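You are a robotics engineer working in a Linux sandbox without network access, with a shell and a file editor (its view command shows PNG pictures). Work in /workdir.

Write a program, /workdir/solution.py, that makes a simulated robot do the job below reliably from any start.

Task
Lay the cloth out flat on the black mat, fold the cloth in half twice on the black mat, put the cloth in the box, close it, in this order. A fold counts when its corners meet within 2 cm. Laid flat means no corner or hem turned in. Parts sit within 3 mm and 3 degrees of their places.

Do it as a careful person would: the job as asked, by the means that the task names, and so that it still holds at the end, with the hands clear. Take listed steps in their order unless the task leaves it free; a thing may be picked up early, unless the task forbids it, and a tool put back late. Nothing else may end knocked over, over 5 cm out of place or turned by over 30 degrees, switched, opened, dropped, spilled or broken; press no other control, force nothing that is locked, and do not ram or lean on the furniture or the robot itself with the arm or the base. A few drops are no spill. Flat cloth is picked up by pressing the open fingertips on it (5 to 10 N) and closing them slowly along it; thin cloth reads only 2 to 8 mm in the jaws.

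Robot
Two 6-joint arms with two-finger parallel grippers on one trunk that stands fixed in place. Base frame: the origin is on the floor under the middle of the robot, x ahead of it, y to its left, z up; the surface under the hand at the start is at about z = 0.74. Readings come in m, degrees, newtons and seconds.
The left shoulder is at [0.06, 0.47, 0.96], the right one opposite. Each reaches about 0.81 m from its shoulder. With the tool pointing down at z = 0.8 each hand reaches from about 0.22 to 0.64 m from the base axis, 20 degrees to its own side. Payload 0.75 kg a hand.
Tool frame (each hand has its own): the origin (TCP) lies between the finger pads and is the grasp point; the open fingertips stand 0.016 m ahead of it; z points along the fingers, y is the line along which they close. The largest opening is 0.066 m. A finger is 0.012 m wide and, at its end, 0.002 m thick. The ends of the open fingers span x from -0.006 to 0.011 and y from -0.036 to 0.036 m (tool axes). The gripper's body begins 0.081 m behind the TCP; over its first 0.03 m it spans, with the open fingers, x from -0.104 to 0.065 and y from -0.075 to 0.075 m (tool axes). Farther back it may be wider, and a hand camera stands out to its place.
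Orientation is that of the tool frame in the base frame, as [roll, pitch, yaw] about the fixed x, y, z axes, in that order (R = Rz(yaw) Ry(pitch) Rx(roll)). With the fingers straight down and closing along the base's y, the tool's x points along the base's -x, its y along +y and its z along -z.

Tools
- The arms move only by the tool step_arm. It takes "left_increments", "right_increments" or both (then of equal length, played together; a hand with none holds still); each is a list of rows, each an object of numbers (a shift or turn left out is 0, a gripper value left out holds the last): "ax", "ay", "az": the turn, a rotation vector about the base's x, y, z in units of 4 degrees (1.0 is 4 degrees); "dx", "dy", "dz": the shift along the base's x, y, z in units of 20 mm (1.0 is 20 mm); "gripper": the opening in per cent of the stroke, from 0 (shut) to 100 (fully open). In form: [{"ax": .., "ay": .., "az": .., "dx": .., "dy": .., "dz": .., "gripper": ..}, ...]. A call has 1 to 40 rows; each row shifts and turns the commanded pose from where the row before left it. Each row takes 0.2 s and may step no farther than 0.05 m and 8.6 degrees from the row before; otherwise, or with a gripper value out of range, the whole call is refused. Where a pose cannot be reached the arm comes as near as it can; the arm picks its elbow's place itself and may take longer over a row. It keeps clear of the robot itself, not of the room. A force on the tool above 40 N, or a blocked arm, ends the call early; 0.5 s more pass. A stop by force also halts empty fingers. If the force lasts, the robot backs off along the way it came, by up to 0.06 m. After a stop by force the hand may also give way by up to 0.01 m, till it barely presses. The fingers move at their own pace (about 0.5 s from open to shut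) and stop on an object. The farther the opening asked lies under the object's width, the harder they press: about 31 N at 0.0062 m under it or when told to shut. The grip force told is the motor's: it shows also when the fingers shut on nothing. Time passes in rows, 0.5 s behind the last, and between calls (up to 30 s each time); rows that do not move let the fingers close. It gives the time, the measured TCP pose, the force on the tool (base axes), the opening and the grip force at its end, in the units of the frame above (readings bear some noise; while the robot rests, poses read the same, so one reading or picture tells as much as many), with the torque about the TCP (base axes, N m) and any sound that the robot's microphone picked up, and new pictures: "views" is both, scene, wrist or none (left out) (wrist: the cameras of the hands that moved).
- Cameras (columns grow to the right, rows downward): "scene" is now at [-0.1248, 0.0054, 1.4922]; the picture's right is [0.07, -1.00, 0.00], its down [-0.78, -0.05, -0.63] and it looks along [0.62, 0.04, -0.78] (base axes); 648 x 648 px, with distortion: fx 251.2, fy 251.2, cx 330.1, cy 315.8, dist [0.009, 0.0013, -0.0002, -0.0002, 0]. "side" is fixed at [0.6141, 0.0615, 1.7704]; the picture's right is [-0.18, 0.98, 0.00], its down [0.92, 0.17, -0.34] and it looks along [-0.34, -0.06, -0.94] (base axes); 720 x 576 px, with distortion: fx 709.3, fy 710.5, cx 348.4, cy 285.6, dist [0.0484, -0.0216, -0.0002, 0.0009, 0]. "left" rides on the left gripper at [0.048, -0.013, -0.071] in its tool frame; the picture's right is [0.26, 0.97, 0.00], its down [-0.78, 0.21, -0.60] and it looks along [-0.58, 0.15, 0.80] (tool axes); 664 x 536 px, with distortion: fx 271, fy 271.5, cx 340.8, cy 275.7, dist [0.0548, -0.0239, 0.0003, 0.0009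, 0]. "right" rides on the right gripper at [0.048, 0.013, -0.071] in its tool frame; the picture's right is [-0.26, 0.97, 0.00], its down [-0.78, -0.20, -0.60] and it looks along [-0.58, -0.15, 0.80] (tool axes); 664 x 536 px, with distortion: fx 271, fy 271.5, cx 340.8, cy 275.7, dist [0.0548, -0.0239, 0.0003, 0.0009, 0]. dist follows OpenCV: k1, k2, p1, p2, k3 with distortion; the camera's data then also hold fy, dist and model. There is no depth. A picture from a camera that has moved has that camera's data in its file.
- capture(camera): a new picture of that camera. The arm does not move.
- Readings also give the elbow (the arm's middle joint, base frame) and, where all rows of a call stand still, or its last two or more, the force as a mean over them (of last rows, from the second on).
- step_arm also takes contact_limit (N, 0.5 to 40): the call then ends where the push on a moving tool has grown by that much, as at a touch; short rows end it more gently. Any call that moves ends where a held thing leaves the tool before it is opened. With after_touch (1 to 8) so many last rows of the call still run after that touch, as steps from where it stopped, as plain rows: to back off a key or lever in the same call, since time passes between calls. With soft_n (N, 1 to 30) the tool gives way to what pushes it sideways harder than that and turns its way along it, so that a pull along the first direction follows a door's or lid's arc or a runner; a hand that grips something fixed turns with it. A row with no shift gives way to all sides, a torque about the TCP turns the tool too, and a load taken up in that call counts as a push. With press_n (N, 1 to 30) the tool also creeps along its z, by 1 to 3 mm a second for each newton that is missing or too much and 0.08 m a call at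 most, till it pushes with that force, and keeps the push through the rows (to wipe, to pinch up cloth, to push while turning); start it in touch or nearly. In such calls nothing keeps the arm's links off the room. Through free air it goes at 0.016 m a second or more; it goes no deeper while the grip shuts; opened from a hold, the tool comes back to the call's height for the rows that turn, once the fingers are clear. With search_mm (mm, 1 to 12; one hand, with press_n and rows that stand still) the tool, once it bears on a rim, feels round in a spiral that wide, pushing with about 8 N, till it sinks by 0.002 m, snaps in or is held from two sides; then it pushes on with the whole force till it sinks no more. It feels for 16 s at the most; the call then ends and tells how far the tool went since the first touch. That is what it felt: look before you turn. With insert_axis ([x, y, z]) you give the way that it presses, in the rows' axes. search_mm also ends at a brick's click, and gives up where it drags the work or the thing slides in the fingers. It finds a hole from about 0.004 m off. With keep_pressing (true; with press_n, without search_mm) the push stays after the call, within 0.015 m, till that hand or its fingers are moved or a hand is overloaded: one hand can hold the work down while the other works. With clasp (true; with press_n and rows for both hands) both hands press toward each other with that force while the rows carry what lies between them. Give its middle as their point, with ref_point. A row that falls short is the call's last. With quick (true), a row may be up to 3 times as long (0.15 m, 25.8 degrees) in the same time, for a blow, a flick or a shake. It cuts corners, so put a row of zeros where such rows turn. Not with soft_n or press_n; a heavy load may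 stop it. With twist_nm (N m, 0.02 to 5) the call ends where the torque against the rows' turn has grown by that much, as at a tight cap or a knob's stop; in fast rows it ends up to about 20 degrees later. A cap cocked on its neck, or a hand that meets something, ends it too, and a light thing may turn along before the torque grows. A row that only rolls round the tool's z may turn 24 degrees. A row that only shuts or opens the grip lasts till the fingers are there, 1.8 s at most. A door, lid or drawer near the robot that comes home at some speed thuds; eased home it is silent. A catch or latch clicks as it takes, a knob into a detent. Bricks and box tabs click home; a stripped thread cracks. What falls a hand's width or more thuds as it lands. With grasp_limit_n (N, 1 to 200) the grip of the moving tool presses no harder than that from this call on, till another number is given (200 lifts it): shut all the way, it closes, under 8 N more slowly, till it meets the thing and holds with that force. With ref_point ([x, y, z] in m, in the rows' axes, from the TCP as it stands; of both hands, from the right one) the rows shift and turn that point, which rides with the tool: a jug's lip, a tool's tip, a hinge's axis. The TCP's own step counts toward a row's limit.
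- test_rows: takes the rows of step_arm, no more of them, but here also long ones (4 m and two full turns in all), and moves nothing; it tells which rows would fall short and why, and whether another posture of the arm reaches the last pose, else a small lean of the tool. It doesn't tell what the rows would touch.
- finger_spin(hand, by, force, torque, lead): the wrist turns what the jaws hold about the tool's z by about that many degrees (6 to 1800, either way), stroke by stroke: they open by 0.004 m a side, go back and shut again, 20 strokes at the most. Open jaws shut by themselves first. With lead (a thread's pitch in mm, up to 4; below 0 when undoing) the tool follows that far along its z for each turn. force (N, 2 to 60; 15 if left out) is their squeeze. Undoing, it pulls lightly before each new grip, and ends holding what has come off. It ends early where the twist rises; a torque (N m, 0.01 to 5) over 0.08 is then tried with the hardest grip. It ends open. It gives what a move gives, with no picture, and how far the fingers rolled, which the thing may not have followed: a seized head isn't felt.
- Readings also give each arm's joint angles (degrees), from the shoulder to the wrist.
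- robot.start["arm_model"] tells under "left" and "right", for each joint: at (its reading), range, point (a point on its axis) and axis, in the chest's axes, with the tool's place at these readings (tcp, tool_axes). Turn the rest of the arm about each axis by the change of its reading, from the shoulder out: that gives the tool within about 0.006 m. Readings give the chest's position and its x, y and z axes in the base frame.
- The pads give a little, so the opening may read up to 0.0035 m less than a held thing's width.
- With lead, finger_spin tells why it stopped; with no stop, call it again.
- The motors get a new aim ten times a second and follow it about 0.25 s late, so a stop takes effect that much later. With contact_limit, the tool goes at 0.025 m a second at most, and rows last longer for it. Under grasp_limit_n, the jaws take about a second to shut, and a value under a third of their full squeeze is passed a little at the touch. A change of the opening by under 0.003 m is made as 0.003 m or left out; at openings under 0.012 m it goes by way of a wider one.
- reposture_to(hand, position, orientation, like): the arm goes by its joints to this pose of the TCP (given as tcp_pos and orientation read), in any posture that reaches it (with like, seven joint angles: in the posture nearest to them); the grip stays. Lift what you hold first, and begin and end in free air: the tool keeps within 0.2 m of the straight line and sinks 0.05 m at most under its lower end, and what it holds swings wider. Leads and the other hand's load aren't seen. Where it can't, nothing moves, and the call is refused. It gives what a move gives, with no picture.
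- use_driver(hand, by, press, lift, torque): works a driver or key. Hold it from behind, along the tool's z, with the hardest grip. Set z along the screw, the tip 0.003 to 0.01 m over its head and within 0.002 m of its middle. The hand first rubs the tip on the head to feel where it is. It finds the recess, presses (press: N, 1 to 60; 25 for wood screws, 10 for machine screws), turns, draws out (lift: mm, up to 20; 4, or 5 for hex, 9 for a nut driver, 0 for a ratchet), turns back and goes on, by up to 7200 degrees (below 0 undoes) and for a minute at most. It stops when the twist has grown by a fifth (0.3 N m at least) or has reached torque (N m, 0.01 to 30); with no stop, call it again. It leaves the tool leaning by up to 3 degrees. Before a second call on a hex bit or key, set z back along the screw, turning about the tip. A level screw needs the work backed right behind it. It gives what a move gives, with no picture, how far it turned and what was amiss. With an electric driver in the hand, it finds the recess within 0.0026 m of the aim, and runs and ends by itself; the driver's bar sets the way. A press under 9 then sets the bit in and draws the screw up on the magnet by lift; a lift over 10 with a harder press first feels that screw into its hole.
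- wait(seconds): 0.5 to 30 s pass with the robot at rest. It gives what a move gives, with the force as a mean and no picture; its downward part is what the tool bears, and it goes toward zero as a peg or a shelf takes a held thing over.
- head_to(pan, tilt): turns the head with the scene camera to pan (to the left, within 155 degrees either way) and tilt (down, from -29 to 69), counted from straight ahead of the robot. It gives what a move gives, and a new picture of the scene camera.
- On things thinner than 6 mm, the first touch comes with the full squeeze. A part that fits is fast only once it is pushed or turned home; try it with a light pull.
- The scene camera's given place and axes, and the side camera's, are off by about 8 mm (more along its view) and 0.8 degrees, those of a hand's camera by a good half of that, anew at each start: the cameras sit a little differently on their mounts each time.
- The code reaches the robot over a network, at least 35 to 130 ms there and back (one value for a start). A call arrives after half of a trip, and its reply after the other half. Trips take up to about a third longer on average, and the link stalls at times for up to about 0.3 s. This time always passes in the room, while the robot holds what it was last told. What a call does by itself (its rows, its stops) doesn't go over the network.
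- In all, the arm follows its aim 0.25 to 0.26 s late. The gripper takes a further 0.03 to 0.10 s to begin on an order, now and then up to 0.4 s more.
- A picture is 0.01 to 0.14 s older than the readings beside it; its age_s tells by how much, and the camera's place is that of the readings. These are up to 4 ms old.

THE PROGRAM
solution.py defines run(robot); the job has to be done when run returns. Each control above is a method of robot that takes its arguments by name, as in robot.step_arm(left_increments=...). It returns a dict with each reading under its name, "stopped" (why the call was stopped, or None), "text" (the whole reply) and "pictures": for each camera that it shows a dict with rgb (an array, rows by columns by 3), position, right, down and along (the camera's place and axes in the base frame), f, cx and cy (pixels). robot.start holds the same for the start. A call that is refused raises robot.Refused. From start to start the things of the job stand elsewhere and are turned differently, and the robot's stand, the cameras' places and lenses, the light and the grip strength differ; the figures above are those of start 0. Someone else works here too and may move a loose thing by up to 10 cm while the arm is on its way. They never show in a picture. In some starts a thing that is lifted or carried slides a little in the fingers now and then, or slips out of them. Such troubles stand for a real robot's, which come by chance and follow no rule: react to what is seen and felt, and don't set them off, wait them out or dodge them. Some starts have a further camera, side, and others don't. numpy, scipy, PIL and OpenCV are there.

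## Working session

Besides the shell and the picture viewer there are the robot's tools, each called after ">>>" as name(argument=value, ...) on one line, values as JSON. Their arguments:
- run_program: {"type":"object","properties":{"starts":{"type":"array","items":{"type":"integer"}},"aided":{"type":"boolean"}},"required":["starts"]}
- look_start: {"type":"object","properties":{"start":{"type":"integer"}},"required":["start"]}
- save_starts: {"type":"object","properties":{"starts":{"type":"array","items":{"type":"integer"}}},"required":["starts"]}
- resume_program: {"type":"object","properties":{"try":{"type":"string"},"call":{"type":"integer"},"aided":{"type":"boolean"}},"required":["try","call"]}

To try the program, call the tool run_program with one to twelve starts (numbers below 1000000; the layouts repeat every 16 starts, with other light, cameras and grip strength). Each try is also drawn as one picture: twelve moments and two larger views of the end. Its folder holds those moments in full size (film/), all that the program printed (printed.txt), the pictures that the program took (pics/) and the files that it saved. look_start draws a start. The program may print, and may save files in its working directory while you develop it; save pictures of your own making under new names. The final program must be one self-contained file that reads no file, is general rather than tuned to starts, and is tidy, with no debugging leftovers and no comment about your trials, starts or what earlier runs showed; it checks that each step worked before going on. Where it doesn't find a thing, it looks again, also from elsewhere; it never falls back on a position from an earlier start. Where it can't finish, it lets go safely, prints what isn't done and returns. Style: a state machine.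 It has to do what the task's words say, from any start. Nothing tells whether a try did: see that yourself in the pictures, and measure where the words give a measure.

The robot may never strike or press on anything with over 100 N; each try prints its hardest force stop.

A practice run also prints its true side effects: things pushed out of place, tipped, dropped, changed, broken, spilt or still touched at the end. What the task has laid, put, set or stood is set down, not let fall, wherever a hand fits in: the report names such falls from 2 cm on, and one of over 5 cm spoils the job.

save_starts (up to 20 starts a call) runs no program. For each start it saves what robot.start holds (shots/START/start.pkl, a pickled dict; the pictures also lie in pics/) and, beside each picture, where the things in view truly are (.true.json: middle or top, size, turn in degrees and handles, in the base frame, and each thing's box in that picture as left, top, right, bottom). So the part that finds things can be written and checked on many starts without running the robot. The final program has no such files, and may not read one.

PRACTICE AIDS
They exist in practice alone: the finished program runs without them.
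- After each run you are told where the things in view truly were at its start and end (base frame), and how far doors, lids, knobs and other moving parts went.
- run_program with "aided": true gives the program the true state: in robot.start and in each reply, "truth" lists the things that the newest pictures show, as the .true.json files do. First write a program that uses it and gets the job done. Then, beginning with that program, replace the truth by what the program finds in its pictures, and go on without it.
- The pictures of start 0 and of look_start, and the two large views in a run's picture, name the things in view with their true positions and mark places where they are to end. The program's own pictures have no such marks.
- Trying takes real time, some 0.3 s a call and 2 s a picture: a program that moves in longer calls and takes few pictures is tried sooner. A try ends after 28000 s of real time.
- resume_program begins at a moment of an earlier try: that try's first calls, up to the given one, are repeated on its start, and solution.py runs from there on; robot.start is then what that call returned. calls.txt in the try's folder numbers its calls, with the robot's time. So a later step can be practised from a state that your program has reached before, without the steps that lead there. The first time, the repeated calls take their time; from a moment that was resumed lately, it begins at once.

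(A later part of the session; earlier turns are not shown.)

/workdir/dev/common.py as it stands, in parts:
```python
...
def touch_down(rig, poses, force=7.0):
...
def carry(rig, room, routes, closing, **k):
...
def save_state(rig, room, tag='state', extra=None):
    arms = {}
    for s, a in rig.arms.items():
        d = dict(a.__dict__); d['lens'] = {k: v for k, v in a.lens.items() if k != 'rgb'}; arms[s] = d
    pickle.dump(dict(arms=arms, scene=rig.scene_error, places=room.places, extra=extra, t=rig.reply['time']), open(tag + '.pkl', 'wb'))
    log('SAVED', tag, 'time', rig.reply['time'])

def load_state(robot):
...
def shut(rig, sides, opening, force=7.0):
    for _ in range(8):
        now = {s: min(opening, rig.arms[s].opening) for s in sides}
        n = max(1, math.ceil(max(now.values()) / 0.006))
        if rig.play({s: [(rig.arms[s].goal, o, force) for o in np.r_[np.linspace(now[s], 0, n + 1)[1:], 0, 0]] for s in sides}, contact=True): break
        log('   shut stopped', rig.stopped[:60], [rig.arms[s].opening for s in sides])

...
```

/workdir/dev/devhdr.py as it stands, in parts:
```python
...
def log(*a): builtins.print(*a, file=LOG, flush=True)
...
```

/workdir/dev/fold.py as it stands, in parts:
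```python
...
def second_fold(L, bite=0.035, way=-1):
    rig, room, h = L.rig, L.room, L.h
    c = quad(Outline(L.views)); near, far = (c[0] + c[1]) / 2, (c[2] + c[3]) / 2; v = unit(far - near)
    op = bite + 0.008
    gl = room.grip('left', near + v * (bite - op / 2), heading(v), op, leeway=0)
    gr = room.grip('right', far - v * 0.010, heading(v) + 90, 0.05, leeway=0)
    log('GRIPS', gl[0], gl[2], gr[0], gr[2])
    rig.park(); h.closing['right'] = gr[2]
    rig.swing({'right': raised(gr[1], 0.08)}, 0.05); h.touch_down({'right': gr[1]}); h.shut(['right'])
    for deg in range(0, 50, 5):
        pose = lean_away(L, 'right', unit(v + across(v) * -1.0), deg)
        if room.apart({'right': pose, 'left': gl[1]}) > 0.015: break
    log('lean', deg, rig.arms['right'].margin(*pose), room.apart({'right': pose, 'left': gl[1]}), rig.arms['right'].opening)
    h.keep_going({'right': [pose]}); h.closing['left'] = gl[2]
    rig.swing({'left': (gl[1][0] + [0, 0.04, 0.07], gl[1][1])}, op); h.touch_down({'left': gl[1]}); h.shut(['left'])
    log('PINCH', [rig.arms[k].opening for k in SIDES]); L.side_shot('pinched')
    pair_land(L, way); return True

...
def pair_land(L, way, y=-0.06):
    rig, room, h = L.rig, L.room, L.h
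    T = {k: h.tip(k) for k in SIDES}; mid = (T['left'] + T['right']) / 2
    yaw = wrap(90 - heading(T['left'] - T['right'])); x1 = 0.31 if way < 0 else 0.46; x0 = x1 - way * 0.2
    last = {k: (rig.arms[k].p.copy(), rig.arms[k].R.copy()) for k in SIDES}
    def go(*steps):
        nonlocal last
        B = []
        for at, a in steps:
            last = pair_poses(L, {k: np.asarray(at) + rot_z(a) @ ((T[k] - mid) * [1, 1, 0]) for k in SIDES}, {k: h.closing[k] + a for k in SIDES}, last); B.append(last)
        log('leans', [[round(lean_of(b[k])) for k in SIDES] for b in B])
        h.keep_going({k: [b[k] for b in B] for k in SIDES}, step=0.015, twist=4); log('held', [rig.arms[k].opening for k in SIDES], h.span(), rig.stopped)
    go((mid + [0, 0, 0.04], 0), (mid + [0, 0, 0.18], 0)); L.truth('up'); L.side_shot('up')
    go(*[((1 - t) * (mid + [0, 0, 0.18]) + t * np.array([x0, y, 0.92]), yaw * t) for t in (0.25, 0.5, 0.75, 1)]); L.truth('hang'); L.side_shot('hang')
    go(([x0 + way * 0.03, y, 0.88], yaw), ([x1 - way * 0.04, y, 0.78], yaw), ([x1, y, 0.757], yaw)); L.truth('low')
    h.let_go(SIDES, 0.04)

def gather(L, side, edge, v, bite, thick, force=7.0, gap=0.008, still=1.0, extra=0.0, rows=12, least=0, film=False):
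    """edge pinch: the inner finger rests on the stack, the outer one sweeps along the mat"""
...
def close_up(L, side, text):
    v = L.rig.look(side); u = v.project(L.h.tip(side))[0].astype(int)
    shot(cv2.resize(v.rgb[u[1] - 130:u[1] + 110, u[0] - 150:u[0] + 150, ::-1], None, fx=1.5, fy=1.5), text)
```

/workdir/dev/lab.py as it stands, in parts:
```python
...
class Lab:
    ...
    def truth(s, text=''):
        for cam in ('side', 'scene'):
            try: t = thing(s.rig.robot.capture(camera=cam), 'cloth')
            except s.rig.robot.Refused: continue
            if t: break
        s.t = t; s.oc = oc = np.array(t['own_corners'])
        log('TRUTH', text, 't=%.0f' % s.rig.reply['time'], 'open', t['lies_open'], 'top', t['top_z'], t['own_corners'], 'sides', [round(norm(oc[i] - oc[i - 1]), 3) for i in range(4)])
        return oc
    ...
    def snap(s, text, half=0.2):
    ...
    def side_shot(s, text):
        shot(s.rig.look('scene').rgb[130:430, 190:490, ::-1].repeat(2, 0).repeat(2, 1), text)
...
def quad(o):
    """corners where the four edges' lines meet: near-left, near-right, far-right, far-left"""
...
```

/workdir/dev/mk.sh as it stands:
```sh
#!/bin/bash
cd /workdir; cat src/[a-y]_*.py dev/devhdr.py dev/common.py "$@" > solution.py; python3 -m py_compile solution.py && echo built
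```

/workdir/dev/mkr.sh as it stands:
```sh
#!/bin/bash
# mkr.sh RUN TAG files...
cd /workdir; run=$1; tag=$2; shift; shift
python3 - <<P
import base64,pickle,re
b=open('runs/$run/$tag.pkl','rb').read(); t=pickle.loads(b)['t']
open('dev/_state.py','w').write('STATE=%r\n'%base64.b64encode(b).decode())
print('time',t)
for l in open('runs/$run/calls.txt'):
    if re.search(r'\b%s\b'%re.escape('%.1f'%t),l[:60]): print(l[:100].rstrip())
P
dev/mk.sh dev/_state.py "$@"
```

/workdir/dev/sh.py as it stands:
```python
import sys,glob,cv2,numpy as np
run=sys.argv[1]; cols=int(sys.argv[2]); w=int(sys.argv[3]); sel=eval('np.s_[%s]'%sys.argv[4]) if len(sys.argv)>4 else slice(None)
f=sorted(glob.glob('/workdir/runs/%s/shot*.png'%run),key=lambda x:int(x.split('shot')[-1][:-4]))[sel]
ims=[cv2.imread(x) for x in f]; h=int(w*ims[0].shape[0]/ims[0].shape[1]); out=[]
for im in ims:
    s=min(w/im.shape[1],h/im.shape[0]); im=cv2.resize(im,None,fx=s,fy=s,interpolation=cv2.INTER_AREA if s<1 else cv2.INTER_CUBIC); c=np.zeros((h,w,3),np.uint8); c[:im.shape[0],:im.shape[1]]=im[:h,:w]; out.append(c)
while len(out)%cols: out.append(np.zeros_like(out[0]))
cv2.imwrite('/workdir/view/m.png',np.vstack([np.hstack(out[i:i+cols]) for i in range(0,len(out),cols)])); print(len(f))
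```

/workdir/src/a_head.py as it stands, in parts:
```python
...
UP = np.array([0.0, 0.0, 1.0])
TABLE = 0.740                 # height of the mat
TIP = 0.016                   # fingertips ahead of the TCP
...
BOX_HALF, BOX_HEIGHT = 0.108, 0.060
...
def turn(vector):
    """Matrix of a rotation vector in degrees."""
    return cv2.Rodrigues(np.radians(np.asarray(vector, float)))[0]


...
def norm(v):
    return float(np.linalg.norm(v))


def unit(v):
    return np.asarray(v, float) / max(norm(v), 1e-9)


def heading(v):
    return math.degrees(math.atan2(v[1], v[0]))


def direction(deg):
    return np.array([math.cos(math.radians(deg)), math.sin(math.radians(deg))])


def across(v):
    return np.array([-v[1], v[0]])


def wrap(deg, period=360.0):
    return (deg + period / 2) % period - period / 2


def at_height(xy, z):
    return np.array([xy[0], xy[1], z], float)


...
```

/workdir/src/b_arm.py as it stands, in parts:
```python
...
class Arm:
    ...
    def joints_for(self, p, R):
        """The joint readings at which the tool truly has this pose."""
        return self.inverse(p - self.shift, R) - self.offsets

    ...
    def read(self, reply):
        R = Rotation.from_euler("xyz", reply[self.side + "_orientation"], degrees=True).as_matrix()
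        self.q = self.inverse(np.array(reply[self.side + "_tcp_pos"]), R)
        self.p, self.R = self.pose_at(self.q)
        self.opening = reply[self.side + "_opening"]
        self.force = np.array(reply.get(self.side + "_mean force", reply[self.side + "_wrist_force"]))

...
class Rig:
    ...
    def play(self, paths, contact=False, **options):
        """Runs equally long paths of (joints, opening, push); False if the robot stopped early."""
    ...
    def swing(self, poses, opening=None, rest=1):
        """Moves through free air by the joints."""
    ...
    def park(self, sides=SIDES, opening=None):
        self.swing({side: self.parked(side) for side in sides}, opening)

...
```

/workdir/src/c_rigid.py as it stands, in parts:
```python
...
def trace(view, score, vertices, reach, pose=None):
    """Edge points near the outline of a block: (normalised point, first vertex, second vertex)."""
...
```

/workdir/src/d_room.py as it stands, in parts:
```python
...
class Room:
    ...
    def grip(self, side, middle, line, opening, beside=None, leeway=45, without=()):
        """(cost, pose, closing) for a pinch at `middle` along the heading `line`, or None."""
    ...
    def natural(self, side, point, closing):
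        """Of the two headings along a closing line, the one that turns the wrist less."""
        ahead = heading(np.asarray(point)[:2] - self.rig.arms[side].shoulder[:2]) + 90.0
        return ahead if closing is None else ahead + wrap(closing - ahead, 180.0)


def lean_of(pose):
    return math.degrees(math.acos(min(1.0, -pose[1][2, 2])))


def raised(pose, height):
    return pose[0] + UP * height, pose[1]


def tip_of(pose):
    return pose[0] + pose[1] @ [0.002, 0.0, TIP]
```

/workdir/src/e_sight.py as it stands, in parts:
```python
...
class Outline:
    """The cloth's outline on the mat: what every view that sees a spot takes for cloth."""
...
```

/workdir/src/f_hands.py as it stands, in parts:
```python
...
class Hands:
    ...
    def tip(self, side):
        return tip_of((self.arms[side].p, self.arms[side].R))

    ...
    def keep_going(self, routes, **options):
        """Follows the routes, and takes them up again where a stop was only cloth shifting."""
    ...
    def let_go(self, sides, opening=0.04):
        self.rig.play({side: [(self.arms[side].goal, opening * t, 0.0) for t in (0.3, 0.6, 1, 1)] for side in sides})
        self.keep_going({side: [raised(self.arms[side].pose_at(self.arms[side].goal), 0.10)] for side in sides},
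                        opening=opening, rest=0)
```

View /workdir/view/m.png

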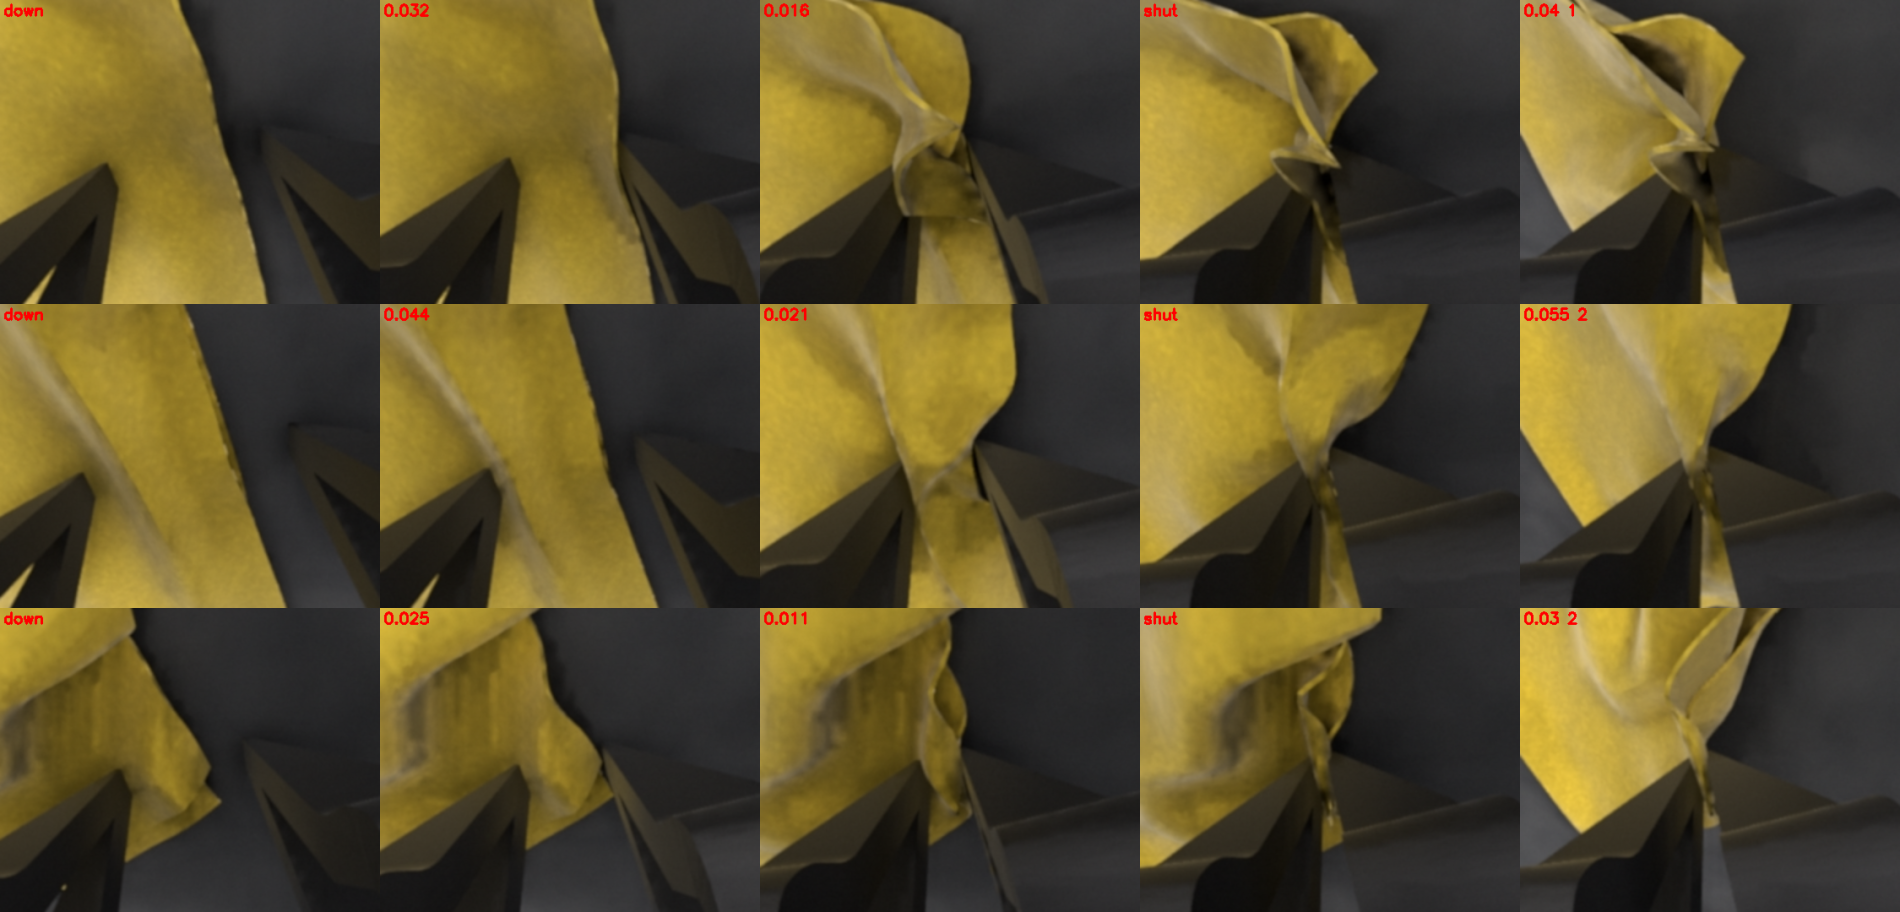

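```bash
cd /workdir && python3 - <<'E'
s=open('dev/fold.py').read()
s=s.replace("far - v * 0.010","far - v * 0.006")
s=s.replace("""    rig.swing({'left': (gl[1][0] + [0, 0.04, 0.07], gl[1][1])}, op); h.touch_down({'left': gl[1]}); h.shut(['left'])
""","""    close_up(L, 'right', 'fold edge')
    gather(L, 'left', near, v, bite, 0.002, extra=2); close_up(L, 'left', 'open edge')
""").replace("L.side_shot('pinched')","pass").replace("L.side_shot('up')","pass")
open('dev/fold.py','w').write(s)
E
cat > dev/e15.py <<'E'
def run(robot):
    rig, room, _ = load_state(robot); L = Lab(rig, room); L.snap('begin')
    second_fold(L); L.snap('fold2', 0.13); save_state(rig, room, 'f2')
E
dev/mkr.sh 019_start7 f1 dev/lab.py dev/fold.py dev/e15.py
```

```text
time 414.2
233 414.2 s step_arm
234 414.2 s capture
built
```

>>> resume_program(try="019_start7", call=235, aided=true)

```text
start 7: the program ran to its end; ended at 476 s after 34 calls; force stops 0; side effects: none; picture: runs/023_start7/film.png
truly, at the start (base frame, m): cloth middle [0.44, -0.002, 0.765], its own corners [[0.339, 0.046, 0.741], [0.424, -0.017, 0.741], [0.452, -0.08, 0.758], [0.436, 0.087, 0.741]], 22% lying open; black mat top [0.483, -0.02, 0.74], turned -90.0 degrees; box top [0.452, 0.231, 0.744], turned 157.0 degrees; cloth box middle [0.452, 0.231, 0.77], turned 157.0 degrees; box lid middle [0.443, -0.403, 0.759], turned -180.0 degrees
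truly, at the end (base frame, m): cloth middle [0.375, -0.051, 0.747], its own corners [[0.444, 0.036, 0.741], [0.43, 0.038, 0.741], [0.443, 0.001, 0.741], [0.456, 0.001, 0.747]], 27% lying open; black mat top [0.483, -0.02, 0.74], turned -90.0 degrees; box top [0.452, 0.231, 0.744], turned 157.0 degrees; cloth box middle [0.452, 0.231, 0.77], turned 157.0 degrees; box lid middle [0.358, -0.471, 0.759], turned -180.0 degrees
```

```bash
cd /workdir; dev/lg runs/023_start7/log.txt | grep -v stretch; python3 dev/sh.py 023_start7 4 440 1:
```

```text
TRUTH begin t=419 open 0.49 top 0.76 [[0.327, 0.028, 0.741], [0.324, 0.024, 0.741], [0.319, -0.287, 0.757], [0.321, -0.28, 0.741]] sides [0.308, 0.005, 0.311, 0.018]
QUAD [[0.3129, 0.0260], [0.3170, -0.2910], [0.4760, -0.2930], [0.4760, 0.0260]] [0.163, 0.317, 0.159, 0.319]
GRIPS 27.0000 -0.3439 0.0 89.6560
lean 10 14.6683 0.0158 0.0082
 down 0.7 [-0.1 -0.9 10. ] 27
 gathered 0.0026 [-9.7 -4.5 0.2]
PINCH [0.0026, 0.0022]
leans [[24, 12], [36, 0]]
held [0.0026, 0.0019] 0.1294 None
TRUTH up t=453 open 0.13 top 0.931 [[0.316, -0.154, 0.806], [0.315, -0.123, 0.814], [0.345, -0.179, 0.784], [0.346, -0.16, 0.773]] sides [0.045, 0.032, 0.07, 0.022]
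leans [[24, 0], [24, 0], [24, 0], [24, 0]]
held [0.0026, 0.0019] 0.1304 None
TRUTH hang t=459 open 0.12 top 0.953 [[0.499, 0.033, 0.83], [0.512, 0.038, 0.851], [0.484, -0.006, 0.778], [0.512, 0.009, 0.781]] sides [0.056, 0.025, 0.09, 0.032]
leans [[24, 0], [24, 0], [24, 0]]
held [0.0026, 0.0022] 0.1325 None
TRUTH low t=464 open 0.26 top 0.781 [[0.444, 0.036, 0.741], [0.43, 0.038, 0.741], [0.443, 0.001, 0.741], [0.456, 0.001, 0.747]] sides [0.037, 0.014, 0.039, 0.014]
TRUTH fold2 t=473 open 0.27 top 0.771 [[0.444, 0.036, 0.741], [0.43, 0.038, 0.741], [0.443, 0.001, 0.741], [0.456, 0.001, 0.747]] sides [0.037, 0.014, 0.039, 0.014]
SAVED f2 time 475.9
4
```

View /workdir/view/m.png

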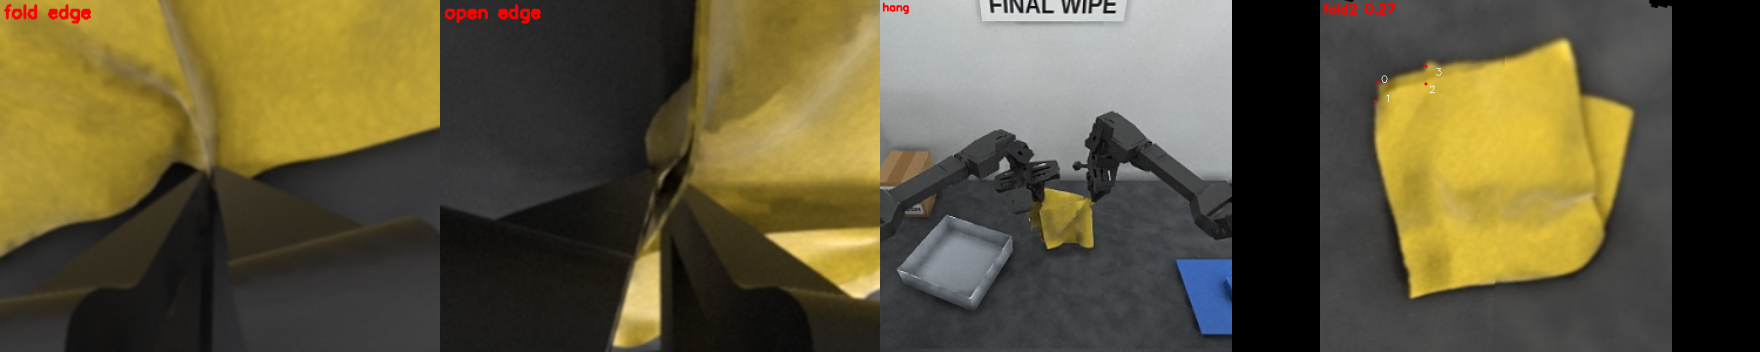

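```bash
cd /workdir && cat >> dev/fold.py <<'E'

def stow(L, point, out, bite, length, diagonal=False):
    rig, room, h = L.rig, L.room, L.h
    gather(L, 'left', point, -out, bite, 0.004, extra=2); close_up(L, 'left', 'held')
    box = room.places['box']; v = min([direction(box[2] + 45 * diagonal + 90 * k) for k in range(4)], key=lambda v: abs(wrap(heading(v) - heading(out))))
    top = TABLE + BOX_HEIGHT + length + 0.03
    h.carry({'left': [at_height(h.tip('left')[:2] - out * 0.05, 0.82), at_height(h.tip('left')[:2] - out * 0.09, top)]}, step=0.015); L.truth('hang'); L.side_shot('hang %.4f' % rig.arms['left'].opening)
    h.closing['left'] += wrap(heading(v) - heading(out))
    b = box[:2]; s0 = -(length + bite) / 2 - 0.005; s1 = s0 + length + 0.015
    h.carry({'left': [at_height(b + v * (s0 + 0.02), top), at_height(b + v * (s0 + 0.01), 0.745 + length + 0.01)]}, step=0.015); L.truth('over')
    h.carry({'left': [at_height(b + v * s, z) for s, z in ((s0 + 0.03, 0.745 + length - 0.02), (s1 - 0.025, 0.785), (s1, 0.762))]}, step=0.012, without=('box',)); L.truth('low')
    h.let_go(['left'], 0.025); return True
E
cat > dev/e15.py <<'E'
def run(robot):
    rig, room, _ = load_state(robot); L = Lab(rig, room); L.snap('begin', 0.13)
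    c = quad(Outline(L.views))
    stow(L, (c[0] + c[1]) / 2 + unit(c[0] - c[1]) * 0.012, -across(unit(c[1] - c[0])), 0.04, 0.115); L.snap('box', 0.15)
E
dev/mkr.sh 023_start7 f2 dev/lab.py dev/fold.py dev/e15.py; tail -1 runs/023_start7/calls.txt
```

```text
time 475.9
267 475.9 s step_arm
268 475.9 s capture
built
269 476.0 s capture
```

>>> resume_program(try="023_start7", call=269, aided=true)

```text
start 7: the program ran to its end; ended at 517 s after 26 calls; force stops 0; side effects: none; picture: runs/024_start7/film.png
truly, at the start (base frame, m): cloth middle [0.44, -0.002, 0.765], its own corners [[0.339, 0.046, 0.741], [0.424, -0.017, 0.741], [0.452, -0.08, 0.758], [0.436, 0.087, 0.741]], 22% lying open; black mat top [0.483, -0.02, 0.74], turned -90.0 degrees; box top [0.452, 0.231, 0.744], turned 157.0 degrees; cloth box middle [0.452, 0.231, 0.77], turned 157.0 degrees; box lid middle [0.443, -0.403, 0.759], turned -180.0 degrees
truly, at the end (base frame, m): cloth middle [0.465, 0.173, 0.771], its own corners [[0.527, 0.119, 0.741], [0.511, 0.247, 0.745], [0.478, 0.241, 0.745], [0.412, 0.065, 0.745]], 33% lying open; black mat top [0.483, -0.02, 0.74], turned -90.0 degrees; box top [0.452, 0.231, 0.744], turned 157.0 degrees; cloth box middle [0.452, 0.231, 0.77], turned 157.0 degrees; box lid middle [0.358, -0.471, 0.759], turned -180.0 degrees
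```

```bash
cd /workdir; dev/lg runs/024_start7/log.txt | grep -v stretch; python3 dev/sh.py 024_start7 4 440
```

```text
TRUTH begin t=480 open 0.27 top 0.771 [[0.444, 0.036, 0.741], [0.43, 0.038, 0.741], [0.443, 0.001, 0.741], [0.456, 0.001, 0.747]] sides [0.037, 0.014, 0.039, 0.014]
QUAD [[0.2910, 0.0120], [0.3030, -0.1260], [0.4769, -0.1669], [0.4490, 0.0500]] [0.162, 0.139, 0.179, 0.219]
 down 1.5 [ 3.3 -7.1 15.9] 0
 gathered 0.0026 [-17.4 -7. -1. ]
TRUTH hang t=497 open 0.12 top 0.964 [[0.438, -0.006, 0.741], [0.42, 0.0, 0.82], [0.399, -0.015, 0.795], [0.433, -0.068, 0.747]] sides [0.062, 0.081, 0.036, 0.079]
TRUTH over t=503 open 0.23 top 0.892 [[0.512, 0.092, 0.746], [0.529, 0.235, 0.751], [0.509, 0.248, 0.745], [0.418, 0.057, 0.748]] sides [0.1, 0.144, 0.025, 0.212]
TRUTH low t=506 open 0.32 top 0.814 [[0.527, 0.119, 0.741], [0.511, 0.244, 0.745], [0.478, 0.241, 0.745], [0.412, 0.065, 0.745]] sides [0.127, 0.126, 0.033, 0.188]
TRUTH box t=513 open 0.33 top 0.813 [[0.527, 0.119, 0.741], [0.511, 0.247, 0.745], [0.478, 0.241, 0.745], [0.412, 0.065, 0.745]] sides [0.127, 0.129, 0.034, 0.188]
4
```

View /workdir/view/m.png

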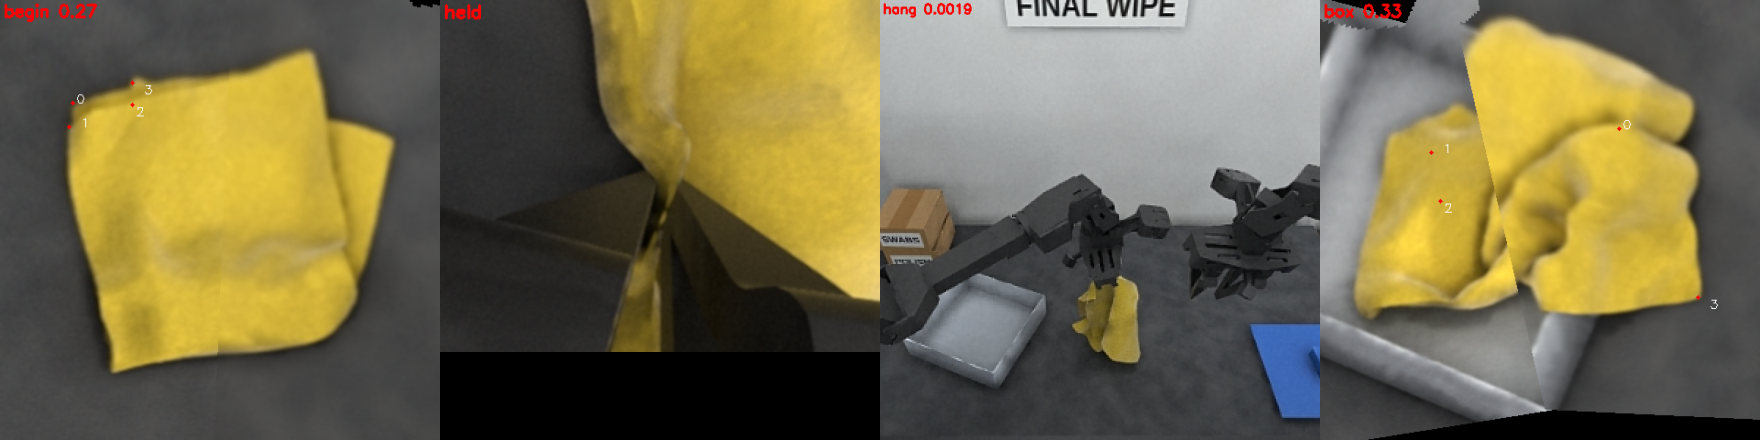

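```bash
cd /workdir && cat >> dev/lab.py <<'E'

def rub(L, paths, force, chunk=4, verbose=True):
    """paths = {side: [(pose, opening)]}, pressed on the mat; the lag is fed back"""
    rig = L.rig; A = rig.arms
    off = {k: UP * (A[k].p[2] - path[0][0][0][2]) for k, path in paths.items()}
    n = len(next(iter(paths.values()))); i = 1; trace = []
    while i < n + chunk:
        last = i >= n
        rows = {k: [(A[k].joints_for(pose[0] + off[k], pose[1]), o, force) for pose, o in (path[-1:] * 2 if last else path[i:i + chunk])] for k, path in paths.items()}
        for _ in range(4):
            if rig.play(rows, contact=True): break
            rows = {k: r[1:] or r for k, r in rows.items()}
        for k, path in paths.items():
            e = (path[min(i + chunk, n) - 1][0][0] - A[k].p) * [1, 1, 0]; off[k] = off[k] + e; off[k][:2] *= min(1, 0.02 / max(norm(off[k][:2]), 1e-9))
            trace.append((k[0], (e[:2] * 1000).round().tolist(), round(A[k].force[2])))
        i += chunk
    if verbose: log('  rub', trace, [A[k].opening for k in paths])

def stroke(L, side, points, closing, force=6.0, opening=0.0, step=0.004):
    """press the shut fingertips on points[0] and draw them along"""
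    rig, room, h = L.rig, L.room, L.h
    cl = room.natural(side, points[0], closing)
    poses = [room.pose(side, at_height(p, TABLE), cl, level=False) for p in points]; R = max(poses, key=lean_of)[1]
    pose = lambda p: (at_height(p, TABLE) - R @ [0.002, 0, TIP] + UP * 0.006 * math.sin(math.radians(lean_of((0, R)))), R)
    rig.swing({side: raised(pose(points[0]), 0.06)}, opening, rest=0); h.touch_down({side: pose(points[0])}, force)
    path = [(pose(points[0]), opening)]
    for a, b in zip(points, points[1:]): path += [(pose(a + (b - a) * t), opening) for t in np.linspace(0, 1, max(2, math.ceil(norm(b - a) / step) + 1))[1:]]
    if len(path) > 1: rub(L, {side: path}, force)
    a = rig.arms[side]; a.goal = a.q.copy(); h.keep_going({side: [raised((a.p, a.R), 0.05)]}, step=0.015)
E
cat > dev/e15.py <<'E'
def run(robot):
    rig, room, _ = load_state(robot); L = Lab(rig, room); rig.park(opening=0.0)
    c = np.array([[0.2689, 0.0179], [0.2829, -0.2969], [0.5950, -0.2860], [0.5870, 0.0289]]); m = c.mean(0); inn = [unit(m - p) for p in c]
    oc = L.truth('begin')
    stroke(L, 'right', [oc[3, :2] + inn[2] * 0.002], heading(inn[2]) + 90); L.truth('pressed far right')
    stroke(L, 'right', [c[2] + inn[2] * 0.04, c[2] + inn[2] * 0.01], heading(inn[2])); L.truth('stroked far right')
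    stroke(L, 'right', [c[1] + inn[1] * 0.016], heading(inn[1])); L.truth('pressed near right'); rig.park(['right'])
    stroke(L, 'left', [c[0] + inn[0] * 0.028, c[0] + inn[0] * 0.06], heading(inn[0])); L.truth('inward near left')
    L.snap('after')
    c = quad(Outline(L.views)); oc = L.oc
    stroke(L, 'left', [oc[1, :2] + inn[0] * 0.01, oc[1, :2] - inn[0] * 0.025], heading(inn[0])); L.truth('outward near left')
    L.snap('after')
E
dev/mkr.sh 016_start7 n0 dev/lab.py dev/fold.py dev/e15.py
```

```text
time 365.9
205 365.9 s step_arm
built
```

>>> resume_program(try="016_start7", call=207, aided=true)

```text
start 7: the program crashed; ended at 403 s after 28 calls; force stops 0; side effects: none; picture: runs/025_start7/film.png
truly, at the start (base frame, m): cloth middle [0.44, -0.002, 0.765], its own corners [[0.339, 0.046, 0.741], [0.424, -0.017, 0.741], [0.452, -0.08, 0.758], [0.436, 0.087, 0.741]], 22% lying open; black mat top [0.483, -0.02, 0.74], turned -90.0 degrees; box top [0.452, 0.231, 0.744], turned 157.0 degrees; cloth box middle [0.452, 0.231, 0.77], turned 157.0 degrees; box lid middle [0.443, -0.403, 0.759], turned -180.0 degrees
truly, at the end (base frame, m): cloth middle [0.448, -0.149, 0.741], its own corners [[0.598, 0.007, 0.749], [0.295, 0.002, 0.741], [0.299, -0.303, 0.741], [0.593, -0.288, 0.752]], 99% lying open; black mat top [0.483, -0.02, 0.74], turned -90.0 degrees; box top [0.452, 0.231, 0.744], turned 157.0 degrees; cloth box middle [0.452, 0.231, 0.77], turned 157.0 degrees; box lid middle [0.358, -0.471, 0.759], turned -180.0 degrees
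Traceback (most recent call last):
  File "solution.py", line 1321, in run
    stroke(L, 'left', [c[0] + inn[0] * 0.028, c[0] + inn[0] * 0.06], heading(inn[0])); L.truth('inward near left')
    ~~~~~~^^^^^^^^^^^^^^^^^^^^^^^^^^^^^^^^^^^^^^^^^^^^^^^^^^^^^^^^^^^^^^^^^^^^^^^^^^^
  File "solution.py", line 1178, in stroke
    poses = [room.pose(side, at_height(p, TABLE), cl, level=False) for p in points]; R = max(poses, key=lean_of)[1]
                                                                                         ~~~^^^^^^^^^^^^^^^^^^^^
  File "solution.py", line 704, in lean_of
    return math.degrees(math.acos(min(1.0, -pose[1][2, 2])))
                                            ~~~~^^^
TypeError: 'NoneType' object is not subscriptable
```

```bash
cd /workdir; dev/lg runs/025_start7/log.txt | grep -v stretch; python3 dev/sh.py 025_start7 2 480
```

```text
TRUTH begin t=370 open 0.99 top 0.759 [[0.583, 0.026, 0.749], [0.291, 0.008, 0.741], [0.286, -0.289, 0.741], [0.578, -0.271, 0.759]] sides [0.297, 0.293, 0.297, 0.293]
TRUTH pressed far right t=380 open 0.99 top 0.755 [[0.583, 0.026, 0.749], [0.291, 0.008, 0.741], [0.286, -0.289, 0.741], [0.575, -0.268, 0.752]] sides [0.294, 0.293, 0.297, 0.29]
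 rub [('r', [6.0, -11.0], 9), ('r', [-1.0, -4.0], 9), ('r', [-2.0, 0.0], 5)] [0.0]
TRUTH stroked far right t=393 open 0.99 top 0.752 [[0.598, 0.007, 0.749], [0.295, 0.002, 0.741], [0.298, -0.302, 0.741], [0.593, -0.288, 0.752]] sides [0.295, 0.303, 0.304, 0.296]
TRUTH pressed near right t=401 open 0.99 top 0.752 [[0.598, 0.007, 0.749], [0.295, 0.002, 0.741], [0.299, -0.303, 0.741], [0.593, -0.288, 0.752]] sides [0.295, 0.303, 0.305, 0.295]Traceback (most recent call last):
  File "/workdir/dev/sh.py", line 4, in <module>
    ims=[cv2.imread(x) for x in f]; h=int(w*ims[0].shape[0]/ims[0].shape[1]); out=[]
                                            ~~~^^^
IndexError: list index out of range
```

View /workdir/view/m.png

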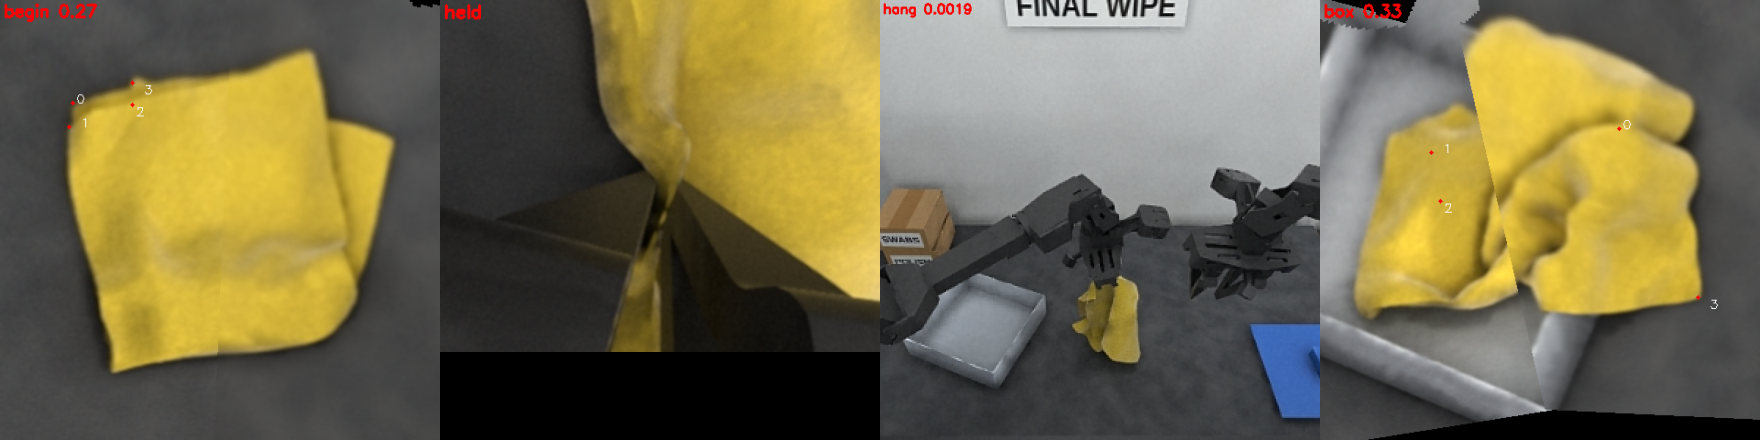

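```bash
cd /workdir && cat >> dev/lab.py <<'E'

def tilted(base, v, rise, opening):
    """the pose with the finger towards v higher than the other by rise; the lower finger keeps its height"""
    tilt = math.degrees(math.asin(np.clip(rise / (opening + 0.002), -0.2, 0.2)))
    R = turn(at_height(-across(v) * tilt, 0)) @ base[1]
    return tip_of(base) - R @ [0.002, 0, TIP] + UP * abs(math.sin(math.radians(tilt))) * (opening + 0.002) / 2, R

def smooth(L, side, corner, inward, start=0.04, pull=0.0, hover=0.0008, force=6.0, wide=0.056):
    rig, room, h = L.rig, L.room, L.h
    g = room.grip(side, corner + inward * start, heading(inward), wide, leeway=0); log(' smooth', g and (round(g[0]), round(g[2])))
    if not g: return
    def at(s, o):
        return tilted((g[1][0] + at_height(inward * s, 0), g[1][1]), -inward, hover, o), o
    rig.swing({side: raised(at(0, 0.004)[0], 0.06)}, 0.004, rest=0); h.touch_down({side: at(0, 0.004)[0]}, force)
    path = [at(0, 0.004)] + [at(s, 0.004) for s in np.arange(0.005, pull + 0.001, 0.005)]
    path += [at(pull, o) for o in np.arange(0.010, wide + 0.001, 0.006)]
    path += [at(s, wide) for s in np.arange(pull - 0.005, -wide / 2 - 0.003, -0.005)]
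    rub(L, {side: path}, force, chunk=5)
    a = rig.arms[side]; a.goal = a.q.copy(); h.keep_going({side: [raised((a.p, a.R), 0.06)]}, step=0.015); rig.park([side])
E
cat > dev/e15.py <<'E'
def run(robot):
    rig, room, _ = load_state(robot); L = Lab(rig, room); rig.park(opening=0.0)
    c = np.array([[0.2689, 0.0179], [0.2829, -0.2969], [0.5950, -0.2860], [0.5870, 0.0289]]); m = c.mean(0); inn = [unit(m - p) for p in c]
    oc = L.truth('begin')
    smooth(L, 'right', c[2], inn[2], 0.045); L.truth('far right')
    smooth(L, 'left', c[0], inn[0], 0.045, pull=0.01); L.truth('near left')
    smooth(L, 'left', c[3], inn[3]); L.truth('far left')
    smooth(L, 'right', c[1], inn[1]); L.truth('near right')
    L.snap('after'); c = quad(Outline(L.views)); save_state(rig, room, 'flat')
E
dev/mkr.sh 016_start7 n0 dev/lab.py dev/fold.py dev/e15.py
```

```text
time 365.9
205 365.9 s step_arm
built
```

>>> resume_program(try="016_start7", call=207, aided=true)

```text
start 7: the program ran to its end; ended at 428 s after 46 calls; force stops 0; side effects: none; picture: runs/026_start7/film.png
truly, at the start (base frame, m): cloth middle [0.44, -0.002, 0.765], its own corners [[0.339, 0.046, 0.741], [0.424, -0.017, 0.741], [0.452, -0.08, 0.758], [0.436, 0.087, 0.741]], 22% lying open; black mat top [0.483, -0.02, 0.74], turned -90.0 degrees; box top [0.452, 0.231, 0.744], turned 157.0 degrees; cloth box middle [0.452, 0.231, 0.77], turned 157.0 degrees; box lid middle [0.443, -0.403, 0.759], turned -180.0 degrees
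truly, at the end (base frame, m): cloth middle [0.432, -0.133, 0.742], its own corners [[0.583, 0.026, 0.749], [0.288, 0.015, 0.741], [0.281, -0.295, 0.741], [0.591, -0.28, 0.754]], 100% lying open; black mat top [0.483, -0.02, 0.74], turned -90.0 degrees; box top [0.452, 0.231, 0.744], turned 157.0 degrees; cloth box middle [0.452, 0.231, 0.77], turned 157.0 degrees; box lid middle [0.358, -0.471, 0.759], turned -180.0 degrees
```

```bash
cd /workdir; dev/lg runs/026_start7/log.txt | grep -v stretch; python3 dev/sh.py 026_start7 1 480
```

```text
TRUTH begin t=370 open 0.99 top 0.759 [[0.583, 0.026, 0.749], [0.291, 0.008, 0.741], [0.286, -0.289, 0.741], [0.578, -0.271, 0.759]] sides [0.297, 0.293, 0.297, 0.293]
 smooth (0, 137)
 rub [('r', [-3.0, 5.0], 7), ('r', [4.0, -1.0], 9), ('r', [7.0, -14.0], 12), ('r', [-0.0, -4.0], 11)] [0.0571]
TRUTH far right t=387 open 0.99 top 0.755 [[0.583, 0.026, 0.749], [0.291, 0.008, 0.741], [0.286, -0.29, 0.742], [0.591, -0.28, 0.754]] sides [0.306, 0.293, 0.298, 0.305]
 smooth (3, -43)
 rub [('l', [4.0, -1.0], 9), ('l', [2.0, 1.0], 8), ('l', [-8.0, 0.0], 3), ('l', [-3.0, -1.0], 3), ('l', [-1.0, -1.0], 2)] [0.0569]
TRUTH near left t=407 open 0.99 top 0.755 [[0.583, 0.026, 0.749], [0.288, 0.015, 0.741], [0.285, -0.29, 0.742], [0.591, -0.28, 0.754]] sides [0.306, 0.295, 0.305, 0.306]
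 smooth None
TRUTH far left t=407 open 0.99 top 0.755 [[0.583, 0.026, 0.749], [0.288, 0.015, 0.741], [0.285, -0.29, 0.742], [0.591, -0.28, 0.754]] sides [0.306, 0.295, 0.305, 0.306]
 smooth (0, 47)
 rub [('r', [3.0, 2.0], 8), ('r', [-4.0, -5.0], 0), ('r', [0.0, 0.0], -1), ('r', [0.0, 1.0], -2)] [0.0564]
TRUTH near right t=421 open 1.0 top 0.755 [[0.583, 0.026, 0.749], [0.288, 0.015, 0.741], [0.281, -0.295, 0.741], [0.591, -0.28, 0.754]] sides [0.306, 0.295, 0.31, 0.311]
TRUTH after t=422 open 1.0 top 0.755 [[0.583, 0.026, 0.749], [0.288, 0.015, 0.741], [0.281, -0.295, 0.741], [0.591, -0.28, 0.754]] sides [0.306, 0.295, 0.31, 0.311]
QUAD [[0.2700, 0.0179], [0.2809, -0.2960], [0.5960, -0.2890], [0.5879, 0.0289]] [0.318, 0.314, 0.314, 0.317]
SAVED flat time 427.9
1
```

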